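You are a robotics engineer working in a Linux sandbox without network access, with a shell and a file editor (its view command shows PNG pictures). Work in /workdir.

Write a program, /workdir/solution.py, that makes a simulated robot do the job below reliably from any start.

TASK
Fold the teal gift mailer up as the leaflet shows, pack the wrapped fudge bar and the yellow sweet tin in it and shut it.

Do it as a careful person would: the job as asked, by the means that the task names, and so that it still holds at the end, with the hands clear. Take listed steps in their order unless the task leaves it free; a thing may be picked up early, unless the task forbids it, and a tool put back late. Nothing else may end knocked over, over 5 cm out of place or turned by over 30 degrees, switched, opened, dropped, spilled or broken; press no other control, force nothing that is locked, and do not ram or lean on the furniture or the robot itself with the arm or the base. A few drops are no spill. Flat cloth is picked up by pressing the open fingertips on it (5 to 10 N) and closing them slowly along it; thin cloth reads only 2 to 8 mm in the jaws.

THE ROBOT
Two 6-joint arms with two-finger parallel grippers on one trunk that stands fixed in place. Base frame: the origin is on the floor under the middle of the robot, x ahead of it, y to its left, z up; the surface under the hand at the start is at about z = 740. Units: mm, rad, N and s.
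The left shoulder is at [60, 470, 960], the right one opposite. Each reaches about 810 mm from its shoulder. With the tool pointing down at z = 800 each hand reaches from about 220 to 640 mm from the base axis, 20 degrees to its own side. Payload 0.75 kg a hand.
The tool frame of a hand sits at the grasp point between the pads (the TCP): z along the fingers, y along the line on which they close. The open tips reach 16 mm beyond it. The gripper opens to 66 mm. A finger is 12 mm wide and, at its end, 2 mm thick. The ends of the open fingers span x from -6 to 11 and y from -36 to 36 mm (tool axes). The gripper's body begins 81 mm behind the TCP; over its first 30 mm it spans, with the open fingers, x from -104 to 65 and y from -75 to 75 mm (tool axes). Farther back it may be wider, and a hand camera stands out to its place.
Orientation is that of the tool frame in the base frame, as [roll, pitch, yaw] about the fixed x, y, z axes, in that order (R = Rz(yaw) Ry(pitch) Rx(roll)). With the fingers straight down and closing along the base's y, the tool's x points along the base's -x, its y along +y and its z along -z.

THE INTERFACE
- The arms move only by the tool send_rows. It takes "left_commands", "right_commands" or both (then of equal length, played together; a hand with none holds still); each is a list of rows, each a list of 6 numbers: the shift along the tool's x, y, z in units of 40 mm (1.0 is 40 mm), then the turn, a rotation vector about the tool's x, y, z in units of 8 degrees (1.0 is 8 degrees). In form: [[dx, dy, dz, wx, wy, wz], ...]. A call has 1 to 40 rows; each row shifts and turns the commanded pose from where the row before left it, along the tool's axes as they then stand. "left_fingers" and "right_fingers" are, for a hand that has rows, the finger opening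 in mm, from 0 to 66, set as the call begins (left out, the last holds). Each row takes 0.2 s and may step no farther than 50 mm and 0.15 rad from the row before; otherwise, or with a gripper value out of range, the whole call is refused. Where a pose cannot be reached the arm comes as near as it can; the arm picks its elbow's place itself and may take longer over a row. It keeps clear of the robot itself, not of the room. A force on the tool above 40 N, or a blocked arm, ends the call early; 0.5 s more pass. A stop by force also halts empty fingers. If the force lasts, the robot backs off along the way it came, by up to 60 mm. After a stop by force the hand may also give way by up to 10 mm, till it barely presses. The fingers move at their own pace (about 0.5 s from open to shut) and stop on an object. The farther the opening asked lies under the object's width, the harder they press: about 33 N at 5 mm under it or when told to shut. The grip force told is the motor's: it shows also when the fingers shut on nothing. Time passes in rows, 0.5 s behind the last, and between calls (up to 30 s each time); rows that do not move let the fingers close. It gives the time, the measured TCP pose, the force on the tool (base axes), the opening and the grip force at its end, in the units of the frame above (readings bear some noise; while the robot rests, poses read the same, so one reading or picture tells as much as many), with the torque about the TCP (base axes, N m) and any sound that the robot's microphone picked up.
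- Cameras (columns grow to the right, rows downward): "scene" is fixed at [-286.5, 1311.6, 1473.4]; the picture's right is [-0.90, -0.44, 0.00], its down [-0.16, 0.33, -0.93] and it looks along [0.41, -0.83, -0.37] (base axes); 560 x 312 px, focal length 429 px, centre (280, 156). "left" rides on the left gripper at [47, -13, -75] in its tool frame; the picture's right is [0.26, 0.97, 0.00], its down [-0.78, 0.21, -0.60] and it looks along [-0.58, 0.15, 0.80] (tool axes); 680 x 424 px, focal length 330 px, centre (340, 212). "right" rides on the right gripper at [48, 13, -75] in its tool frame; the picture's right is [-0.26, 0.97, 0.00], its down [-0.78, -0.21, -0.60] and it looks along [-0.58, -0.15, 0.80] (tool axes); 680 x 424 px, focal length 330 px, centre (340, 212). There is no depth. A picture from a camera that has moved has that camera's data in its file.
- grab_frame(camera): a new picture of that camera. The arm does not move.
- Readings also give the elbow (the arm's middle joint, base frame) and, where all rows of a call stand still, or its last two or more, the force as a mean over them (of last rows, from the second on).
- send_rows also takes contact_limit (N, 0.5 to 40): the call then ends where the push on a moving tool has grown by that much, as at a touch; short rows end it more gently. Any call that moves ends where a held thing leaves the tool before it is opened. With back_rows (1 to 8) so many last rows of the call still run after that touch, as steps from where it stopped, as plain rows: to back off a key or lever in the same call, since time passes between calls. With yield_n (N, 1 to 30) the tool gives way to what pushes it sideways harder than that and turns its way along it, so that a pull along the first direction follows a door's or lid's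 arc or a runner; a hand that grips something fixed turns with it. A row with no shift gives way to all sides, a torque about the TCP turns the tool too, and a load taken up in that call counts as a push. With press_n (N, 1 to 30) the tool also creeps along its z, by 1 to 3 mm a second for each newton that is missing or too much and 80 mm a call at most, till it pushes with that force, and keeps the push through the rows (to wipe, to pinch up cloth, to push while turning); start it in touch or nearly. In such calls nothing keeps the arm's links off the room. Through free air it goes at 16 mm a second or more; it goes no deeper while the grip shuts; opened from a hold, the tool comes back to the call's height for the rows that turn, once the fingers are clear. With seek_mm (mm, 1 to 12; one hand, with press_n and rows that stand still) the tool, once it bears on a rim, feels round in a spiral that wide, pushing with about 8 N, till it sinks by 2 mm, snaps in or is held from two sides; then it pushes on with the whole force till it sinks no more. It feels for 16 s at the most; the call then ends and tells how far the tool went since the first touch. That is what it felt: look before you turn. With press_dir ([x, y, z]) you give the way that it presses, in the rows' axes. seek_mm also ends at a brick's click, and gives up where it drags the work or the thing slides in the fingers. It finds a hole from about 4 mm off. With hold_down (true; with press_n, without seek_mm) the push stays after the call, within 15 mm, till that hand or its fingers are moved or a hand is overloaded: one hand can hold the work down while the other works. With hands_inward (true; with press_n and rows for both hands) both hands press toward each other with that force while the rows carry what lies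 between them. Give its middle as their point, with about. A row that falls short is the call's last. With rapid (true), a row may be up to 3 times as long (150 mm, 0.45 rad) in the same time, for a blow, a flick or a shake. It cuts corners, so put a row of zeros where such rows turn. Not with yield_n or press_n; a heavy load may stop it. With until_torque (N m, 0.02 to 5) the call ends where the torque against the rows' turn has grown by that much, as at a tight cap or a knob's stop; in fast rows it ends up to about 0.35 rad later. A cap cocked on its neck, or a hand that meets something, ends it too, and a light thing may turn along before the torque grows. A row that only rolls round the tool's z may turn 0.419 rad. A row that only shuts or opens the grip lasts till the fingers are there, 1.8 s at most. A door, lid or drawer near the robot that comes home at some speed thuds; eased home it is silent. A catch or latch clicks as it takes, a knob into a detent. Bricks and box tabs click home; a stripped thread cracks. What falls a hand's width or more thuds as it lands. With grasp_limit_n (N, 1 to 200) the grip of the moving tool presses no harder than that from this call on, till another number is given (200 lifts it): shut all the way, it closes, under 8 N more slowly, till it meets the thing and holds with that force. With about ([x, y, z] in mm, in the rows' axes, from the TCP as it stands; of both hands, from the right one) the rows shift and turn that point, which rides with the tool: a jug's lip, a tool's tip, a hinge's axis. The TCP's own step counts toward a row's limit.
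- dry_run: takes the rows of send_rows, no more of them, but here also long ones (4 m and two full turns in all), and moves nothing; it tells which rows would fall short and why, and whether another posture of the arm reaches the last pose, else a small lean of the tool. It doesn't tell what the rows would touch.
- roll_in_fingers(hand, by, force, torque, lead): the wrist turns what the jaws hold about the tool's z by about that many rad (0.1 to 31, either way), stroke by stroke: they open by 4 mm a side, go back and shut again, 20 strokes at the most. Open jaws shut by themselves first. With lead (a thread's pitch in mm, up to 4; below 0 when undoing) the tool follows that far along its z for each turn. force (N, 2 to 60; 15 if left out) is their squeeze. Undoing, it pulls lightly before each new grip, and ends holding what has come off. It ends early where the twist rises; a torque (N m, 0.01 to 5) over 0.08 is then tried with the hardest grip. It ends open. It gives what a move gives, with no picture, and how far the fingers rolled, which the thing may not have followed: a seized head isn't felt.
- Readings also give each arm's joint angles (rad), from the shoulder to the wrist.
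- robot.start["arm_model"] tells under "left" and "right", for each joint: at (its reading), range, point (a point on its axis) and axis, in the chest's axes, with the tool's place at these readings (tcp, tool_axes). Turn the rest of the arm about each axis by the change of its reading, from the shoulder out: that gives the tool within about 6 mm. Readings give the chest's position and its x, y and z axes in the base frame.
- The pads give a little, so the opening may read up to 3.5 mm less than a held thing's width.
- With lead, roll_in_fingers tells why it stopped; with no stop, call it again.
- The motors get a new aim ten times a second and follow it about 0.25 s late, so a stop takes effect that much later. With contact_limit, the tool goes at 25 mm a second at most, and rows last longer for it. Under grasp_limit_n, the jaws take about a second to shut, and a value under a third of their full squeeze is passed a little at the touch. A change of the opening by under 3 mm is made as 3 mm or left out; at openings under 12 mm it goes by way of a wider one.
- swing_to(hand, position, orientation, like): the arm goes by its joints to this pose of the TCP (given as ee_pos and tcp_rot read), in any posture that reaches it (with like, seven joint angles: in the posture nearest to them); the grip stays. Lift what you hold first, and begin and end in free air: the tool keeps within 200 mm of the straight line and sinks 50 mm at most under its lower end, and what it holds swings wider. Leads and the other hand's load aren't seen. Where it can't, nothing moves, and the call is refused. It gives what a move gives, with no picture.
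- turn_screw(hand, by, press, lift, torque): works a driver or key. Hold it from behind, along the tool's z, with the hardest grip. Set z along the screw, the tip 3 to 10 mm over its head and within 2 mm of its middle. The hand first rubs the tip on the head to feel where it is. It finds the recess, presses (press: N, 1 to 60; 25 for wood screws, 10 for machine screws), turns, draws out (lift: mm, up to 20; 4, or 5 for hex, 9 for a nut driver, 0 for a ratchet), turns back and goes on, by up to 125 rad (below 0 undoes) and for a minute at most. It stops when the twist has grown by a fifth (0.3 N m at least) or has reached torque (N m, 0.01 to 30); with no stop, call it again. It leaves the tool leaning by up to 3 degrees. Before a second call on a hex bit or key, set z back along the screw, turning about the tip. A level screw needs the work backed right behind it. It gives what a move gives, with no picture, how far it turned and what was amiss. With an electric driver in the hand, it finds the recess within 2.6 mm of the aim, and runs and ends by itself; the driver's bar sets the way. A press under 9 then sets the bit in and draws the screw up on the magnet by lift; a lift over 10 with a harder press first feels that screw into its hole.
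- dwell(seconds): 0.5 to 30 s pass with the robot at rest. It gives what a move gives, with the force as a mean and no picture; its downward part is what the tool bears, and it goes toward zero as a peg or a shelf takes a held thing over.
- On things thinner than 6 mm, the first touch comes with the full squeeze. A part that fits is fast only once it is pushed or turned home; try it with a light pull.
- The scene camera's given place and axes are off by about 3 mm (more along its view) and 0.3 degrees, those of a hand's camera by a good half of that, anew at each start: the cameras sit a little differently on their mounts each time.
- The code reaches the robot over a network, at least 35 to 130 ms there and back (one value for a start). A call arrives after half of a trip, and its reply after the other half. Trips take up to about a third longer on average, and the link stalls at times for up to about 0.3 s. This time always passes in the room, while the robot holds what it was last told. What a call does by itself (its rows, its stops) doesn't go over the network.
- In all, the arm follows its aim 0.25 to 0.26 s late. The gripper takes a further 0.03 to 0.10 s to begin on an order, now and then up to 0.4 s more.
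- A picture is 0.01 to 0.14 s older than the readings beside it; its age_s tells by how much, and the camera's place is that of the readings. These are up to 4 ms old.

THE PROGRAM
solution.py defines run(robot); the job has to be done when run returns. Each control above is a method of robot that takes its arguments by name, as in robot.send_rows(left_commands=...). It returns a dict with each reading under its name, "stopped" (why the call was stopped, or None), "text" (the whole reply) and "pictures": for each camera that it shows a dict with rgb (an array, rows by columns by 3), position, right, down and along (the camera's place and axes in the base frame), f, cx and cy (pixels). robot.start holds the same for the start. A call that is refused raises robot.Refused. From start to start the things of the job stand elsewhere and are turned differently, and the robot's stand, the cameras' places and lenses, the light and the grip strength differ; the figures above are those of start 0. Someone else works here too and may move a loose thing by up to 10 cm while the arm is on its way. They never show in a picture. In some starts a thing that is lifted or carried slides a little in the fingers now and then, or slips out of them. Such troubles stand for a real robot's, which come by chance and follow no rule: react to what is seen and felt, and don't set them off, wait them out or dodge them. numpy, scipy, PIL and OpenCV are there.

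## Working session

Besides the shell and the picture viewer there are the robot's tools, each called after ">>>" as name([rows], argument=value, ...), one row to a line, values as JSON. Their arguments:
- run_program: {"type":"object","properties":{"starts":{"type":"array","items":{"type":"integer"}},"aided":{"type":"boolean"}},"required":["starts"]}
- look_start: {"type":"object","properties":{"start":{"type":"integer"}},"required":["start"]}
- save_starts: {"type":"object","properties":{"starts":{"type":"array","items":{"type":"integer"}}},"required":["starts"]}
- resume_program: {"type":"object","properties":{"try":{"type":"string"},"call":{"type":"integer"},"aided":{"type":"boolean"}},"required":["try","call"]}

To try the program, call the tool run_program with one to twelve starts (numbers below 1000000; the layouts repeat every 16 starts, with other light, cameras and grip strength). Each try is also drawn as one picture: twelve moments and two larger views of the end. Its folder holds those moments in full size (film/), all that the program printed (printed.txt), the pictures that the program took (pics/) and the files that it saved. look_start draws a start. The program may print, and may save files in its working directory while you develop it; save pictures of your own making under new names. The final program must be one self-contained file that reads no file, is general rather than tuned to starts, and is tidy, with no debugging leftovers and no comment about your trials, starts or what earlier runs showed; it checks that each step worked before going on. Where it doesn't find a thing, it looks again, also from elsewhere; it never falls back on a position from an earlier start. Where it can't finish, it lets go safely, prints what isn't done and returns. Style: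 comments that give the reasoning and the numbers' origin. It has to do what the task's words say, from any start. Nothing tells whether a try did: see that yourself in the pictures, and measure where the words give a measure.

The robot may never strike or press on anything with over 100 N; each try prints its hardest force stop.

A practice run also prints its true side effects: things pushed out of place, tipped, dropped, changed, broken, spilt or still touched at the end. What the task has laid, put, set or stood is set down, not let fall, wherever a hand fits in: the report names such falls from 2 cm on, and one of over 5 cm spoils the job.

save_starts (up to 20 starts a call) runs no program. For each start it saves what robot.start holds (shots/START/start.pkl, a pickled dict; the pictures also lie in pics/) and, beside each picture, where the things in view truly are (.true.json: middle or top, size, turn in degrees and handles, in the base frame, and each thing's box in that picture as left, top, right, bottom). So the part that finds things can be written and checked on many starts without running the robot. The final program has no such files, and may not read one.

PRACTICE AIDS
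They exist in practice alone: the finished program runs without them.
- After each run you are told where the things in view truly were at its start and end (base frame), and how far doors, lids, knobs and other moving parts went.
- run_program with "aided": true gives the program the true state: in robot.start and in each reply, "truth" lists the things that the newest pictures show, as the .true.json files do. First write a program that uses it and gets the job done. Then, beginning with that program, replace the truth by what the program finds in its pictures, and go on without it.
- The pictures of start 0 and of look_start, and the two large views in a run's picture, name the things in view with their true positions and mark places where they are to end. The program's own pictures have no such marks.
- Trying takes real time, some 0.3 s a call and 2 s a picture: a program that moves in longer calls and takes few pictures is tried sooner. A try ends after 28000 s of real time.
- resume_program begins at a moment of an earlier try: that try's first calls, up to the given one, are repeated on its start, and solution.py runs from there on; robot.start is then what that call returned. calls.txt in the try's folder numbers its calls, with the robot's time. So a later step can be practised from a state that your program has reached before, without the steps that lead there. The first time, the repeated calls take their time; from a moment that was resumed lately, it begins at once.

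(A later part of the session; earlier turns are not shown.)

```bash
cd /workdir && ls && wc -l src/*.py && cat build.py
```

```text
bak
build.py
exp
m.sh
pics
runs
shots
solution.py
src
start0
tools
v
   167 src/a_base.py
   242 src/b_motion.py
   222 src/c_blank.py
   107 src/d_survey.py
   195 src/dev.py
    78 src/e_model.py
   171 src/f_route.py
   251 src/g_sight.py
   129 src/h_things.py
   340 src/k_work.py
   156 src/l_close.py
   189 src/m_job.py
  2247 total
#!/usr/bin/env python3
"""build.py exp.py [run mark]: solution.py = library + harness + experiment"""
import sys,glob,pickle,base64
src=''.join(open(f).read() for f in sorted(glob.glob('/workdir/src/[a-z]_*.py')))
if sys.argv[1]=='final':
    open('/workdir/solution.py','w').write(src); compile(src,'s','exec'); sys.exit()
state=''
if len(sys.argv)>2:
    d=glob.glob('/workdir/runs/'+sys.argv[2]+'*')[0]
    st=pickle.load(open(d+'/states.pkl','rb'))[sys.argv[3]]; state=base64.b64encode(pickle.dumps(st)).decode(); print('resume',d.split('/')[-1],st['n'])
open('/workdir/solution.py','w').write(src+open('/workdir/src/dev.py').read()+'STATE=%r\n'%state+open(sys.argv[1]).read())
compile(open('/workdir/solution.py').read(),'s','exec')
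```

```bash
cd /workdir && cat src/m_job.py && cat src/l_close.py
```

```text
# ---------------------------------------------------------------- the job
# The places given for the mailer are those where, by the arm model, the working hands reach all their poses.

def until(rig, what, actions, hand, expected, good, tries=4):
    """Do a step's actions and look at the outcome with a hand's camera, till the panels' angles are good."""
    for _ in range(tries):
        ended = attempt(rig, *actions)
        if good(inspect(rig, hand, expected, likely=ended)):
            return
    raise Failed(what + " did not work")


def both(name, angle):
    return {(name, side): angle for side in (1, -1)}


def stands_at(box, goal, shift, turn):
    return box.pose.gap(goal)[0] < shift and np.degrees(box.pose.gap(goal)[1]) < turn


def to_site(rig, site, shift, turn):
    """Slide the blank to a site, unless it is within so many mm and degrees of it."""
    left, right = rig.hands
    for _ in range(10):
        yaw, flat_yet = rig.box.pose.yaw(), rig.box.angles["back"] < 15
        if stands_at(rig.box, site, shift, turn if flat_yet else 180):      # turning it takes a hand on the flat lid
            return
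        if rig.box.pose.gap(site)[0] > 45 or not flat_yet:
            attempt(rig, lambda: slide(rig, flat(*site.p[:2], yaw), {right: (30 if flat_yet else -10, 0)}, 15))
        elif yaw < 0:                         # in two goes, so that each hand stays on its own side
            attempt(rig, lambda: slide(rig, flat(412, -55, 30), {left: (0, 150), right: (0, -150)}))
        else:
            attempt(rig, lambda: slide(rig, site, {left: (90, 110), right: (-90, -110)}))
        inspect(rig, right)
    raise Failed("the blank could not be brought to its place")


def hold_at(rig, hand, goal):
    """Hold the mailer by its front wall and carry it to a goal, unless it is held there already."""
    other = rig.other(hand)
    for _ in range(5):
        for holder in rig.hands:
            if holder.holds and not (holder is hand and grips_front(hand, rig.box)):
                drop_front(rig, holder)
        if hand.holds and stands_at(rig.box, goal, 25, 8):
            return
        if not hand.holds:
            inspect(rig, hand)
            attempt(rig, lambda: take_front(rig, hand))
        if hand.holds:
            travel(rig, {other: parked(other)})
            if not attempt(rig, lambda: carry_box(rig, hand, goal)):
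                hand.holds = hand.tip()
            inspect(rig, other)
    raise Failed("the mailer could not be held by its front wall")


def raise_walls(rig):
    """Leaflet step 2, with the lid toward the left hand. A flat panel is first bent, so that a finger gets under it."""
    left, right = rig.hands
    site = flat(412, -46, 76)

    def at_site():
        to_site(rig, site, 32, 10)

    inspect(rig, right)
    to_site(rig, site, 10, 5)
    until(rig, "bending the tuck flap", [at_site, lambda: curl(rig, left, "tuck", 54.3, 32)],
          left, {"tuck": 15}, lambda a: a["tuck"] > 9, tries=7)
    until(rig, "raising the back wall", [at_site, lambda: raise_back(rig)],
          right, {"back": 52, "lid": 1}, lambda a: a["back"] > 35)
    # only at its thumb notch is the front wall narrow enough for the jaws
    until(rig, "bending the front wall",
          [lambda: to_site(rig, flat(404, -60, 76), 27, 10), lambda: curl(rig, right, "front", 52, 27)],
          right, {"front": 12}, lambda a: a["front"] > 7, tries=7)
    until(rig, "creasing the back wall", [at_site, lambda: crease_back(rig)],
          right, {"back": 86, "lid": 1, **both("back ear", -14)}, lambda a: a["back"] > 83.5)
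    until(rig, "raising the front wall", [lambda: to_site(rig, site, 60, 10), lambda: raise_front(rig)],
          right, {"front": 84, **both("front ear", -13)}, lambda a: a["front"] > 75)


def fold_ears(rig):
    """Leaflet step 3. An ear that is in by 72 degrees is pushed the rest of the way by its side wall."""
    for hand, place in (rig.left, flat(405, -20, 0)), (rig.right, flat(411, 92, 0)):
        for wall in ("front", "back"):
            ear = (wall + " ear", hand.side)
            until(rig, "folding the %s %s" % (hand.name, ear[0]),
                  [lambda: hold_at(rig, rig.other(hand), place), lambda: fold_ear(rig, hand, wall)],
                  hand, {ear: 80}, lambda a: a[ear] > 72)
    until(rig, "standing the back wall up", [lambda: stand_back(rig, rig.right)],
          rig.right, {"back": 85, "lid": 1}, lambda a: a["back"] > 77)


def fold_side(rig, hand, raising, rolling):
    """Leaflet steps 4 and 5 for one side, with the mailer at a place for each."""
    holder = rig.other(hand)
    outer, top, inner, *ears = ((name, hand.side) for name in ("outer", "top", "inner", "front ear", "back ear"))
    locked = {outer: 90, top: 87, inner: 93, "front": 89, "back": 89}

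    def lock():
        if rig.box.angles["inner", holder.side] < 45:      # till one side is locked, the back wall creeps outward
            stand_back(rig, hand)
        roll_side(rig, hand)
        lock_side(rig, hand)
        press_top(rig, hand)

    until(rig, "raising the %s wall" % hand.name, [lambda: hold_at(rig, holder, raising), lambda: raise_side(rig, hand)],
          hand, {outer: 45, top: 14, inner: 2}, lambda a: a[outer] > 35)
    # a wall whose tabs are not in their slots springs open again
    until(rig, "locking the %s wall" % hand.name, [lambda: hold_at(rig, holder, rolling), lock],
          hand, locked, lambda a: a[outer] > 83 and a[top] + a[inner] > 160)
    rig.box = rig.box.folded({**locked, **dict.fromkeys(ears, 89)})       # the ears are out of sight now


def fold_sides(rig):
    fold_side(rig, rig.right, flat(411, 92, 0), flat(390, 0, 0))
    fold_side(rig, rig.left, flat(400, -20, 0), flat(400, -20, 0))


def pack_things(rig):
    """The lid is bent back out of the hand's way; the tin goes to the back, the bar in front of it."""
    left, right = rig.hands
    until(rig, "opening the lid", [lambda: hold_at(rig, right, flat(368, 95, -6)), lambda: open_lid(rig, left)],
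          left, {"lid": -27}, lambda a: a["lid"] < -20)
    if right.holds:
        drop_front(rig, right)
    inspect(rig, left)
    # The tin lies to the right and the bar is held left of its middle, so its rear finger comes down beside
    # the tin. The bar is let go 4 mm over the floor, so that nothing presses on it.
    for name, how in ("tin", (4, -24, 20, 1, 0)), ("fudge bar", (-4, 11, -9, 4, 11)):
        for _ in range(6):
            attempt(rig, lambda: pack(rig, name, *how))
            inspect(rig, left)
            if on_floor(rig.box, find_thing(rig, name)):
                break
        else:
            raise Failed("the %s could not be packed" % name)


def shut_lid(rig):
    """Leaflet steps 6 and 7. One hand holds the lid while the other folds a flap of it."""
    left, right = rig.hands

    def hold_lid():
        if not (right.holds and grips_card(right)):
            drop_lid(rig, rig.hands)
            inspect(rig, right)
            take_lid(rig, right)
            inspect(rig, left, {"lid": 2})

    def fold_wings():
        try:
            fold_wing(rig, left)
            drop_lid(rig, [right])
            inspect(rig, right, {("wing", 1): 172})
            fold_wing(rig, right)
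        finally:
            drop_lid(rig, rig.hands)

    def close():
        if rig.box.angles["lid"] < 70:        # else the tuck flap is in already
            shut(rig, left)
        press_lid(rig, left)

    until(rig, "folding the tuck flap", [hold_lid, lambda: fold_tuck(rig, left)],
          left, {"tuck": 75}, lambda a: a["tuck"] > 60)
    # from 80 degrees on, the wings' slanted edges guide them in between the side walls
    until(rig, "folding the wings", [hold_lid, fold_wings],
          left, {("wing", 1): 103, ("wing", -1): 91, "lid": -5}, lambda a: min(a["wing", 1], a["wing", -1]) > 80)
    until(rig, "shutting the lid", [close], left, {"lid": 91, "tuck": 88}, lambda a: a["lid"] > 86)


STAGES = [("finding the blank", survey), ("making room", clear_table), ("front and back wall", raise_walls),
          ("ears", fold_ears), ("side walls", fold_sides), ("packing", pack_things), ("shutting the lid", shut_lid)]


def run(robot):
    rig, todo = Rig(robot), list(STAGES)
    try:
        while todo:
            todo[0][1](rig)
            todo.pop(0)
        print("The mailer is folded, packed and shut.")
    except (Failed, robot.Refused) as trouble:
        print("Stopped, as %s. Not done: %s." % (trouble, "; ".join(name for name, _ in todo)))
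        withdraw(rig, rig.hands)
    attempt(rig, lambda: park(rig))


# ---------------------------------------------------------------- packing and shutting

def across(hand, box, pitch, tilt):
    """Tool axes with the jaws across the lid's crease, pitched to the front and tilted to the hand's own side."""
    return box.pose.R @ ry(-pitch) @ rz(90 * hand.side) @ DOWN @ ry(tilt)


def from_side(hand, box, name, radius, along, tilt, off=-CARD / 2):
    """Fingers astride the lid or the tuck flap, reaching in from the hand's side."""
    pitch = box.angles["back"] - 90 + box.angles["lid"] + (box.angles["tuck"] if name == "tuck" else 0)
    return Pose(box.on(name, radius, hand.side * along, off), across(hand, box, pitch, tilt))


def open_lid(rig, hand):
    """Bend the upright lid back by 65 degrees between loose jaws; it springs back to about 27."""
    def pose(angle):
        return from_side(hand, rig.box.folded({"lid": angle}), "lid", 80, 62, 75)

    first = rig.box.angles["lid"]
    travel(rig, {hand: backed(pose(first), 85)}, {hand: 50})
    rig.move({hand: pose(first)}, 100, free=True)
    rig.move({hand: [pose(a) for a in steps(first, -65)]}, 80, {hand: 10}, rest=1)
    rig.move({hand: [pose(a) for a in steps(-65, -35)] + [backed(pose(-35), 85)]}, 90, {hand: 50})


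def pack(rig, name, edge, y, lean, gap, along):
    """Set a thing down in the mailer, lengthwise, leaning on one lower edge so that the hand clears the wall or lid.

    That edge comes to (edge, y), gap over the floor. The thing is held so far along from its middle.
    """
    hand, box, width = rig.left, rig.box, THINGS[name][0]
    grip = pick(rig, name, [Pose((-along, 0, 6), DOWN)])
    thing = box.pose @ Pose((edge, y, CARD + gap), ry(-lean)) @ Pose((np.sign(lean) * width / 2, 0, 0), rz(-90))
    goal, back = thing @ grip, box.pose.R[:, 0]
    # 76 mm clears the walls, which are 64 high
    rig.move({hand: [hand.goal().moved(UP * 76), goal.moved(UP * 76 - back * 10)]}, 120, free=True)
    check_held(hand, name)
    rig.place({hand: goal.moved(UP * 66)}, 80)
    check_held(hand, name)
    rig.move({hand: goal}, 50, rest=1)
    rig.things[name] = thing
    loose = goal.moved(-back * np.sign(lean) * 2)
    rig.move({hand: loose}, 20, {hand: width + 8}, rest=2, grasp_limit_n=200)
    rig.move({hand: [loose.moved(UP * 30 - back * lean / 4), loose.moved(UP * 100 - back * 15)]}, 60)


def at_wing(hand, box, out, ahead=34.4):
    """Open jaws at the lid's side edge, the front fingertip so far outside the wing's crease and ahead of the lid."""
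    return from_side(hand, box, "lid", 58, WING + out, 75, 33 - ahead)


def take_lid(rig, hand):
    """Pinch the lid from the side, past its wing, and stand it upright."""
    box = rig.box
    travel(rig, {hand: at_wing(hand, box, 68)}, {hand: 66})
    rig.place({hand: at_wing(hand, box, -25)}, 100, within=2)
    pinch(rig, hand, "lid")
    rig.move({hand: [at_wing(hand, box.folded({"lid": a}), -25) for a in steps(box.angles["lid"], 2)]}, 60, rest=1)
    hand.holds = hand.goal()


def drop_lid(rig, hands):
    """Those of the hands that hold the lid let go of it and draw out sideways."""
    hands = [hand for hand in hands if hand.holds]
    for hand in hands:
        hand.holds = None
    if hands:
        rig.grip({h: 66 for h in hands}, 2)
        rig.move({h: at_wing(h, rig.box, 68) for h in hands}, 100)


def fold_tuck(rig, hand):
    """Pinch the tuck flap from the side and fold it to 145 degrees; it springs back to about 80."""
    def pose(tuck):
        return from_side(hand, rig.box.folded({"tuck": tuck}), "tuck", 36, 52, 78)

    first = rig.box.angles["tuck"]
    travel(rig, {hand: backed(pose(first), 95)}, {hand: 50})
    rig.place({hand: pose(first)}, 100, within=2)
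    pinch(rig, hand, "tuck flap")
    rig.move({hand: [pose(a) for a in steps(first, 145)]}, 100)
    rig.move({hand: [pose(a) for a in steps(145, 83)]}, 120)
    rig.move({hand: [pose(83), backed(pose(83), 95)]}, 80, {hand: 30})


def fold_wing(rig, hand):
    """Push a wing round with the front finger, then pinch it flat on the lid; let go, it stands at about 95 degrees."""
    box = rig.box

    def pose(angle):
        # The wing resists with about 9 N. Unless the arm leads by that, the finger slides in to the crease and jams.
        way = box.pose.R @ (-cosd(angle), -hand.side * sind(angle), 0)
        force = np.interp(angle, (-15, 5, 105, 125), (0, 9, 9, 4))
        return hand.loaded(at_wing(hand, box, 39 * cosd(angle), 39 * sind(angle) + 3), way * force)

    travel(rig, {hand: at_wing(hand, box, 68, -22)}, {hand: 66})
    rig.place({hand: at_wing(hand, box, 36, -22)}, 80, within=2)
    rig.move({hand: [pose(a) for a in steps(-15, 125)]}, 50)
    rig.move({hand: at_wing(hand, box, -25)}, 30, {hand: 0}, rest=4)
    if not grips_card(hand):
        raise Failed("the wing is not in the fingers")
    hand.holds = hand.goal()


def shut(rig, hand):
    """Swing the lid down while the other hand pins a side wall.

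    The tuck flap passes inside the front wall only if it is folded by over 106 degrees, so from 37 to 77
    degrees of the lid the jaws go astride both and keep it at 114.
    """
    box, holder = rig.box, rig.other(hand)

    def axes(lid, pitch):
        return across(hand, box, pitch, np.interp(lid, (0, 55), (40, 0))) @ rz(180)

    def astride(lid):
        # toward the end the front finger moves up the flap, out of the front wall's way
        on_tuck, on_lid = np.interp(lid, (63, 77), (33, 20)), np.interp(lid, (63, 77), (38, 46))
        folded = box.folded({"lid": lid, "tuck": 114})
        front, back = folded.on("tuck", on_tuck, hand.side * 15), folded.on("lid", LID - on_lid, hand.side * 15)
        span = box.pose.R.T @ (back - front)
        return Pose((front + back) / 2, axes(lid, np.degrees(np.arctan2(span[2], span[0])))), np.linalg.norm(span)

    def behind(lid, radius, pitch, opening=66):
        point = box.folded({"lid": lid}).on("lid", radius, hand.side * 15)
        return finger_at(point, axes(lid, pitch), hand.side, opening)

    hold = Pose(box.pose @ (0, holder.side * 86, 67), across(holder, box, 0, 55))
    # The rear finger brings the lid forward, pitched so that the front one passes over the tuck flap.
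    lids = np.linspace(min(box.angles["lid"] - 8, 25), 35, 10)
    way = [behind(a, np.interp(a, (0, 17, 35), (88, 82, 66)), np.interp(a, (0, 17, 35), (-38, -35, -18))) for a in lids]
    travel(rig, {holder: hold.moved(UP * 40), hand: backed(way[0], 70)}, {holder: 0, hand: 66})
    press(rig, {holder: hold}, 16)
    rig.place({hand: way[0]}, 80, within=2)
    rig.move({hand: way}, 50)
    pose, opening = astride(37)
    rig.move({hand: pose}, 60, {hand: opening}, rest=2)
    # It halts on the way, so that the arm's lag does not cut the curve where the flap goes in.
    for a, b in (37, 55), (55, 63), (63, 72), (72, 77):
        rig.move({hand: [astride(lid)[0] for lid in steps(a, b)]}, 50, rest=1)
    keys = [(77, 58, 12), (79, 62, -3), (84, 66, -8), (90, 66, -10)]
    for a, b in zip(keys, keys[1:]):
        rig.move({hand: [behind(*key, 48) for key in np.linspace(a, b, 4)[1:]]}, 50, {hand: 48}, rest=1)
    rig.move({hand: hand.loaded(behind(91, 66, -10, 48), -UP * 10)}, 30, rest=2)
    let_go(rig, [hand], 30)
    let_go(rig, [holder], 70)


def press_lid(rig, hand):
    """Press the lid's front edge down, so that the tuck flap is all the way in."""
    home = Pose(rig.box.folded({"lid": 90}).on("lid", LID - 11.5), across(hand, rig.box, 0, 0) @ rz(180))
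    travel(rig, {rig.other(hand): parked(rig.other(hand)), hand: home.moved(UP * 45)}, {hand: 0})
    rig.move({hand: [home, hand.loaded(home, -UP * 14)]}, 30, rest=2)
    let_go(rig, [hand], 70)
```

```bash
cd /workdir && sed -i 's/def until(rig, what, actions, hand, expected, good, tries=4):/def until(rig, what, actions, hand, expected, good, tries=5):/' src/m_job.py && ./build.py final && wc -l solution.py && grep -n "truth\|open(\|pickle\|print(" solution.py; cat src/a_base.py src/b_motion.py
```

```text
2052 solution.py
2048:        print("The mailer is folded, packed and shut.")
2050:        print("Stopped, as %s. Not done: %s." % (trouble, "; ".join(name for name, _ in todo)))
"""Fold the teal gift mailer, pack the sweet tin and the fudge bar in it, and shut it.

The arms are soft and read some degrees off, so they are first calibrated on the flat blank, whose
outline is known. From then on the mailer is kept as a model of hinged panels. Each step plans its
moves on that model, fits the model to new pictures, and is done again if a panel is not where the
leaflet wants it. Units are mm, N and degrees; joint angles are in rad.
"""
import re
from contextlib import suppress

import cv2
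import numpy as np
from scipy import ndimage as ndi
from scipy.linalg import block_diag
from scipy.optimize import least_squares
from scipy.spatial.transform import Rotation

TABLE = 740.0                        # height of the work top, from the task sheet
UP = np.array([0.0, 0.0, 1.0])
DOWN = np.diag([-1.0, 1.0, -1.0])    # fingers straight down, closing along the base's y
TIP = np.array([3.3, 0.0, 16.0])     # middle of the two fingertip edges in the tool frame
JOINTS = [0, 1, 3, 4, 5, 6]          # the third of the seven readings is a dummy


class Failed(Exception):
    """A step that could not be brought to its end."""


def vec(*a):
    return np.array(a, float)


def unit(v):
    return np.asarray(v, float) / np.linalg.norm(v)


def rot(w):
    """Rotation matrix of a rotation vector."""
    t = np.sqrt(w[0] * w[0] + w[1] * w[1] + w[2] * w[2])
    if t < 1e-12:
        return np.eye(3)
    x, y, z = w[0] / t, w[1] / t, w[2] / t
    k = np.array([[0, -z, y], [z, 0, -x], [-y, x, 0]])
    return np.eye(3) + np.sin(t) * k + (1 - np.cos(t)) * k @ k


def rotvec(m):
    return Rotation.from_matrix(m).as_rotvec()


def rx(deg):
    return rot((np.radians(deg), 0, 0))


def ry(deg):
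    return rot((0, np.radians(deg), 0))


def rz(deg):
    return rot((0, 0, np.radians(deg)))


def sind(deg):
    return np.sin(np.radians(deg))


def cosd(deg):
    return np.cos(np.radians(deg))


def steps(first, last):
    """Angles from first to last, at most 5 degrees apart."""
    return np.linspace(first, last, int(np.ceil(abs(last - first) / 5)) + 1)


class Pose:
    """A rigid frame: origin p and axes R (columns)."""

    def __init__(self, p, R):
        self.p, self.R = np.array(p, float), np.array(R, float)

    def __matmul__(self, other):
        if isinstance(other, Pose):
            return Pose(self.R @ other.p + self.p, self.R @ other.R)
        return np.asarray(other, float) @ self.R.T + self.p

    def inv(self):
        return Pose(-self.R.T @ self.p, self.R.T)

    def moved(self, d):
        return Pose(self.p + d, self.R)

    def about(self, pivot, turn):
        """This pose, turned about the origin of a pivot frame by a rotation given in that frame."""
        return Pose(pivot.p, pivot.R @ turn) @ pivot.inv() @ self

    def toward(self, other, u):
        return Pose(self.p + (other.p - self.p) * u, self.R @ rot(rotvec(self.R.T @ other.R) * u))

    def gap(self, other):
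        """Distance in mm and angle in rad to another pose."""
        return np.linalg.norm(other.p - self.p), np.linalg.norm(rotvec(self.R.T @ other.R))

    def yaw(self):
        return np.degrees(np.arctan2(self.R[1, 0], self.R[0, 0]))


def flat(x, y, yaw):
    """A frame that lies on the work top."""
    return Pose((x, y, TABLE), rz(yaw))


def backed(pose, distance):
    """A tool pose drawn back along its fingers."""
    return pose.moved(-pose.R[:, 2] * distance)


class Chain:
    """Kinematics of one arm, from robot.start["arm_model"]."""

    def __init__(self, start, name):
        m = start["arm_model"][name]
        chest = Pose(start["chest position"], np.array(start["chest axes"]).T)
        self.at = np.array(m["at"])[JOINTS]
        self.range = np.array(m["range"])[JOINTS]
        self.point = chest @ np.array(m["point"])[JOINTS]
        self.axis = np.array([unit(chest.R @ a) for a in np.array(m["axis"])[JOINTS]])
        axes = Rotation.from_matrix(np.array(m["tool_axes"]).T).as_matrix()
        self.tool = chest @ Pose(m["tcp"], axes)

    def links(self, q):
        """Tool pose, and a point on and the direction of each joint's axis."""
        R, t, points, axes = np.eye(3), np.zeros(3), [], []
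        for point, axis, turn in zip(self.point, self.axis, q - self.at):
            points.append(R @ point + t)
            axes.append(R @ axis)
            step = rot(axis * turn)
            t = R @ (point - step @ point) + t
            R = R @ step
        return Pose(t, R) @ self.tool, np.array(points), np.array(axes)

    def fk(self, q):
        return self.links(q)[0]

    def ik(self, goal, q):
        """Joint angles nearest to q for a tool pose, and the error left (mm; a radian counts as 200)."""
        q = np.array(q, float)
        for _ in range(40):
            tool, points, axes = self.links(q)
            err = np.r_[goal.p - tool.p, 200 * rotvec(goal.R @ tool.R.T)]
            if np.linalg.norm(err) < 0.05:
                break
            jac = np.vstack([np.cross(axes, tool.p - points).T, 200 * axes.T])
            step = np.linalg.solve(jac.T @ jac + 25 * np.eye(6), jac.T @ err)
            q = np.clip(q + step * min(1, 0.3 / np.abs(step).max()), *self.range.T)
        return q, np.linalg.norm(err)

    def gravity(self, q):
        """Rough gravity torque at each joint (N m); link masses typical of such an arm."""
        tool, pts, axes = self.links(q)
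        mass = vec(0.8, 0.35, 0.4, 0.2, 0.7)
        middle = np.vstack([(pts[1:5] + pts[2:6]) / 2, tool @ (-8, 0, -95)])
        out = np.zeros(6)
        for j in range(1, 6):
            lever = (mass[j - 1:, None] * (middle[j - 1:] - pts[j])).sum(0) / 1000
            out[j] = np.cross(lever, -9.81 * UP) @ axes[j]
        return out


# ---------------------------------------------------------------- moving the arms

STIFFNESS = vec(90, 265, 240, 40, 95, 20)     # N m/rad of each joint: reported torque over its lag


class Hand:
    """One arm: its calibration, its commanded pose and its soft joints.

    All poses outside this class are true poses of the fingertips' middle (TIP).
    """

    def __init__(self, start, name):
        self.name, self.side = name, 1 if name == "left" else -1
        self.chain = Chain(start, name)
        self.zero = np.zeros(6)              # true joint angle minus its reading
        self.shift = np.zeros(3)             # error of the arm's foot
        # the joints' range less a margin, and off the stretched elbow and the straight wrist
        low, high = self.chain.range.T
        self.easy = np.maximum(low + 0.1, vec(-9, -9, 0.6, -9, 0.35, -9)), high - 0.1
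        self.q = self.chain.at.copy()
        self.read(start)
        self.command = self.reading
        pic = start["pictures"][name]
        self.lens = dict(f=pic["f"], cx=pic["cx"], cy=pic["cy"], size=pic["rgb"].shape[:2])
        self.mount0 = self.reading.inv() @ camera_pose(pic)
        self.mount = self.mount0             # camera in the tool frame
        # A joint rests short of its command by sag + friction, both growing with its
        # load (rad, and rad per N m): typical lags in free air, refined in learn().
        self.sag, self.sag_load = np.zeros(6), vec(0, -2.3, -3.0, -8.0, -4.0, 0) / 1000
        self.friction = vec(5.0, 3.0, 2.0, 3.0, 2.0, 5.0) / 1000
        self.friction_load = vec(0, 1.2, 1.4, 0, 0, 0) / 1000
        self.way = np.zeros(6)               # the side of its friction each joint stands on
        self.aim = self.q.copy()             # the joint readings last aimed at
        self.sent = []                       # command and aim after each row of the last call
        self.holds = None                    # its unloaded pose while it grips the mailer

    def read(self, reply):
        n = self.name
        axes = Rotation.from_euler("xyz", reply[n + "_tcp_rot"]).as_matrix()
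        self.reading = Pose(reply[n + "_ee_pos"], axes)
        self.q = self.chain.ik(self.reading, np.array(reply[n + "_joint angles"])[JOINTS])[0]
        self.opening, self.grip_force = reply[n + "_opening"], reply[n + "_grip_force"]
        self.force = np.array(reply[n + "_ft_force"])

    def tool(self, q=None):
        return self.chain.fk((self.q if q is None else q) + self.zero).moved(self.shift)

    def tip(self, q=None):
        tool = self.tool(q)
        return Pose(tool @ TIP, tool.R)

    def goal(self):
        return self.tip(self.aim)

    def camera(self, q=None):
        return self.tool(q) @ self.mount

    def joints_for(self, tip, near):
        q, err = self.chain.ik(Pose(tip @ -TIP - self.shift, tip.R), near + self.zero)
        return q - self.zero, err

    def solve(self, tip):
        """Joint readings for a pose, in the usual posture: elbow up, wrist bent downward."""
        wrist = tip @ (0, 0, -216) - self.chain.point[1]       # the arm model's wrist lies 200 behind the TCP
        waist = -self.side * np.arctan2(wrist[1], wrist[0])
        seed = vec(waist, 0.4, 1.2, 0, 1.5, 0)
        start = self.chain.fk(seed)
        roll = (start.R.T @ tip.R)[:2, 0]
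        seed[5] = np.arctan2(roll[1], roll[0]) * np.sign(start.R[:, 2] @ self.chain.links(seed)[2][5])
        q, err = self.joints_for(tip, seed)
        if abs(q[5]) > 2.8:                  # at the end of the roll: the other way round
            q, err = min((q, err), self.joints_for(tip, q * (1, 1, 1, 1, 1, -1)), key=lambda found: found[1])
        return q, err

    def reaches(self, tip):
        q, err = self.solve(tip)
        return err < 0.5 and (self.easy[0] < q).all() and (q < self.easy[1]).all()

    def loaded(self, tip, force, point=None):
        """Where to send the fingertips so that, held up at tip, they push with this force (at a point)."""
        q = self.joints_for(tip, self.aim)[0]
        _, points, axes = self.chain.links(q + self.zero)
        levers = ((tip.p if point is None else point) - self.shift - points) / 1000
        return self.tip(q + np.cross(axes, levers) @ force / STIFFNESS)

    def lag(self, q):
        """How far each joint's command has to lead it: for its sag, and either way for its friction."""
        load = self.chain.gravity(q)
        return self.sag + self.sag_load * load, self.friction + self.friction_load * np.abs(load)

    def joint_path(self, path):
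        qs = [self.aim]
        for pose in path:
            q, err = self.joints_for(pose, qs[-1])
            if err > 3:
                raise Failed("the %s hand cannot reach %s" % (self.name, np.round(pose.p)))
            qs.append(q)
        return qs[1:]

    def rows(self, qs):
        """Rows that take the arm through a list of joint readings, leading each joint by its lag."""
        rows, self.sent = [], []
        for q in qs:
            # the lead changes sides over 2 mrad of travel, so that a resting joint is not shaken
            self.way = np.clip(self.way + (q - self.aim) / 0.001, -1, 1)
            sag, friction = self.lag(q)
            step = self.command.inv() @ self.chain.fk(q + sag + self.way * friction)
            turn = rotvec(step.R)
            # a row may step 50 mm and 0.15 rad, in units of 40 mm and 8 degrees
            scale = min(1, 48 / max(np.linalg.norm(step.p), 1e-6), 0.145 / max(np.linalg.norm(turn), 1e-6))
            rows.append([float(v) for v in np.r_[step.p / 40, turn / np.radians(8)] * scale])
            self.command, self.aim = self.command @ Pose(step.p * scale, rot(turn * scale)), q
            self.sent.append((self.command, q))
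        return rows

    def learn(self):
        """After a move through free air, the part of a joint's lag that friction cannot explain is sag."""
        if np.abs(self.aim - self.q).max() < 0.15 and np.linalg.norm(self.force) < 18:     # friction reads up to 15 N
            friction = self.lag(self.q)[1]
            lead = self.way * friction + np.clip(self.aim - self.q, -0.02, 0.02)
            self.way = np.clip(lead / friction, -1, 1)
            self.sag += 0.7 * (lead - self.way * friction)

    def error(self):
        return self.tip().p - self.goal().p


def camera_pose(pic):
    axes = np.array([pic["right"], pic["down"], pic["along"]]).T
    return Pose(pic["position"], Rotation.from_matrix(axes).as_matrix())


def efforts(hand, keys):
    """Running length of a list of key poses, in mm; a radian of the tool or of a joint counts as 250."""
    q, out = hand.aim, [0.0]
    for a, b in zip(keys, keys[1:]):
        new = hand.joints_for(b, q)[0]
        shift, turn = a.gap(b)
        out.append(out[-1] + max(shift, 250 * turn, 250 * np.abs(new - q).max(), 1e-3))
        q = new
    return np.array(out)


def sample(keys, effort, count):
    """count poses along a list of key poses, evenly spaced in effort, without the first."""
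    out = []
    for e in np.linspace(0, effort[-1], count + 1)[1:]:
        i = min(np.searchsorted(effort, e), len(keys) - 1)
        out.append(keys[i - 1].toward(keys[i], (e - effort[i - 1]) / (effort[i] - effort[i - 1])))
    return out


class Rig:
    """Both arms and the cameras."""

    def __init__(self, robot):
        self.robot = robot
        self.left, self.right = Hand(robot.start, "left"), Hand(robot.start, "right")
        self.hands = (self.left, self.right)
        self.clicks = 0                      # heard so far
        self.box = None                      # the mailer, as last seen or folded
        self.things = {}                     # where the fudge bar and the tin were last seen

    def other(self, hand):
        return self.left if hand is self.right else self.right

    def take(self, reply):
        self.clicks += reply["text"].count("click")
        for hand in self.hands:
            hand.read(reply)
        return reply

    def move(self, paths, speed=150, fingers=None, free=False, rest=0, **options):
        """Take hands along their key poses ({hand: [pose, ...]}), together, at speed mm/s.

        With free, the hands touch nothing, so what they lag by is learned as sag. rest adds so many still rows.
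        """
        keys = {h: [h.goal()] + ([p] if isinstance(p, Pose) else list(p)) for h, p in paths.items()}
        effort = {h: efforts(h, ks) for h, ks in keys.items()}
        count = int(np.ceil(max(e[-1] for e in effort.values()) / (0.2 * speed)))      # a row takes 0.2 s
        poses = {h: sample(ks, effort[h], count) + [ks[-1]] * rest for h, ks in keys.items()}
        todo, slips = count + rest, 0
        while todo > 0:
            joints = {h: h.joint_path(p[-todo:][:40]) for h, p in poses.items()}      # 40 rows fit in a call
            args = {h.name + "_commands": h.rows(qs) for h, qs in joints.items()}
            args.update({h.name + "_fingers": float(w) for h, w in (fingers or {}).items()})
            reply = self.take(self.robot.send_rows(**args, **options))
            stop, short = reply["stopped"], re.search(r"(\w+) hand out of reach.*?row (\d+)", reply["text"])
            if short and not stop:
                # That row was the call's last, and the hand's command is where it got to.
                for hand in poses:
                    hand.command, hand.aim = hand.sent[int(short[2]) - 1]
                    if hand.name == short[1]:
                        hand.command, hand.aim = hand.chain.fk(hand.q + hand.lag(hand.q)[0]), hand.q.copy()
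                raise Failed("the %s hand fell short" % short[1])
            if not stop:
                todo -= 40
                continue
            # After any stop the robot takes the measured poses of both hands as their commands.
            for hand in self.hands:
                poses.setdefault(hand, [hand.goal()] * todo)
                hand.command, hand.aim, hand.way = hand.reading, hand.q.copy(), np.zeros(6)
            # Card that slides out of half-shut jaws is no reason to halt; callers check what they carry.
            slips += 1
            if "left the tool" not in stop or slips > 3:
                raise Failed("the move was stopped by a force")
            todo = max(todo - int(re.search(r"\d+", stop).group()) + 1, 1)
        for hand in paths if free else ():
            hand.learn()

    def place(self, paths, speed=150, fingers=None, within=1.2):
        """Move through free air and end within so many mm of the goal."""
        sag = {h: h.sag.copy() for h in paths}
        self.move(paths, speed, fingers, free=True, rest=1)
        for _ in range(3):
            off = {h: np.linalg.norm(h.error()) for h in paths if np.linalg.norm(h.error()) > within}
            if not off:
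                break
            goals = {h: h.goal() for h in off}
            for hand in off:
                hand.aim = hand.q.copy()
            self.move(goals, 40, free=True)
            # a hand that gets no nearer is not sagging: it is held up by something
            if any(np.linalg.norm(h.error()) > max(7, 0.7 * off[h]) for h in off):
                for hand in paths:
                    hand.sag = sag[hand]
                raise Failed("a hand was held up on its way")

    def grip(self, fingers, rows, **options):
        self.move({h: h.goal() for h in fingers}, fingers=fingers, rest=rows - 1, **options)

    def dwell(self, seconds):
        self.take(self.robot.dwell(seconds=seconds))

    def look(self, hand):
        """A picture from a hand's camera, with the joint readings it was taken at."""
        pic = dict(self.robot.grab_frame(camera=hand.name)["pictures"][hand.name])
        reading = camera_pose(pic) @ hand.mount0.inv()
        pic.update(hand.lens, hand=hand, q=hand.chain.ik(reading, hand.q)[0], opening=hand.opening)
        return pic
```

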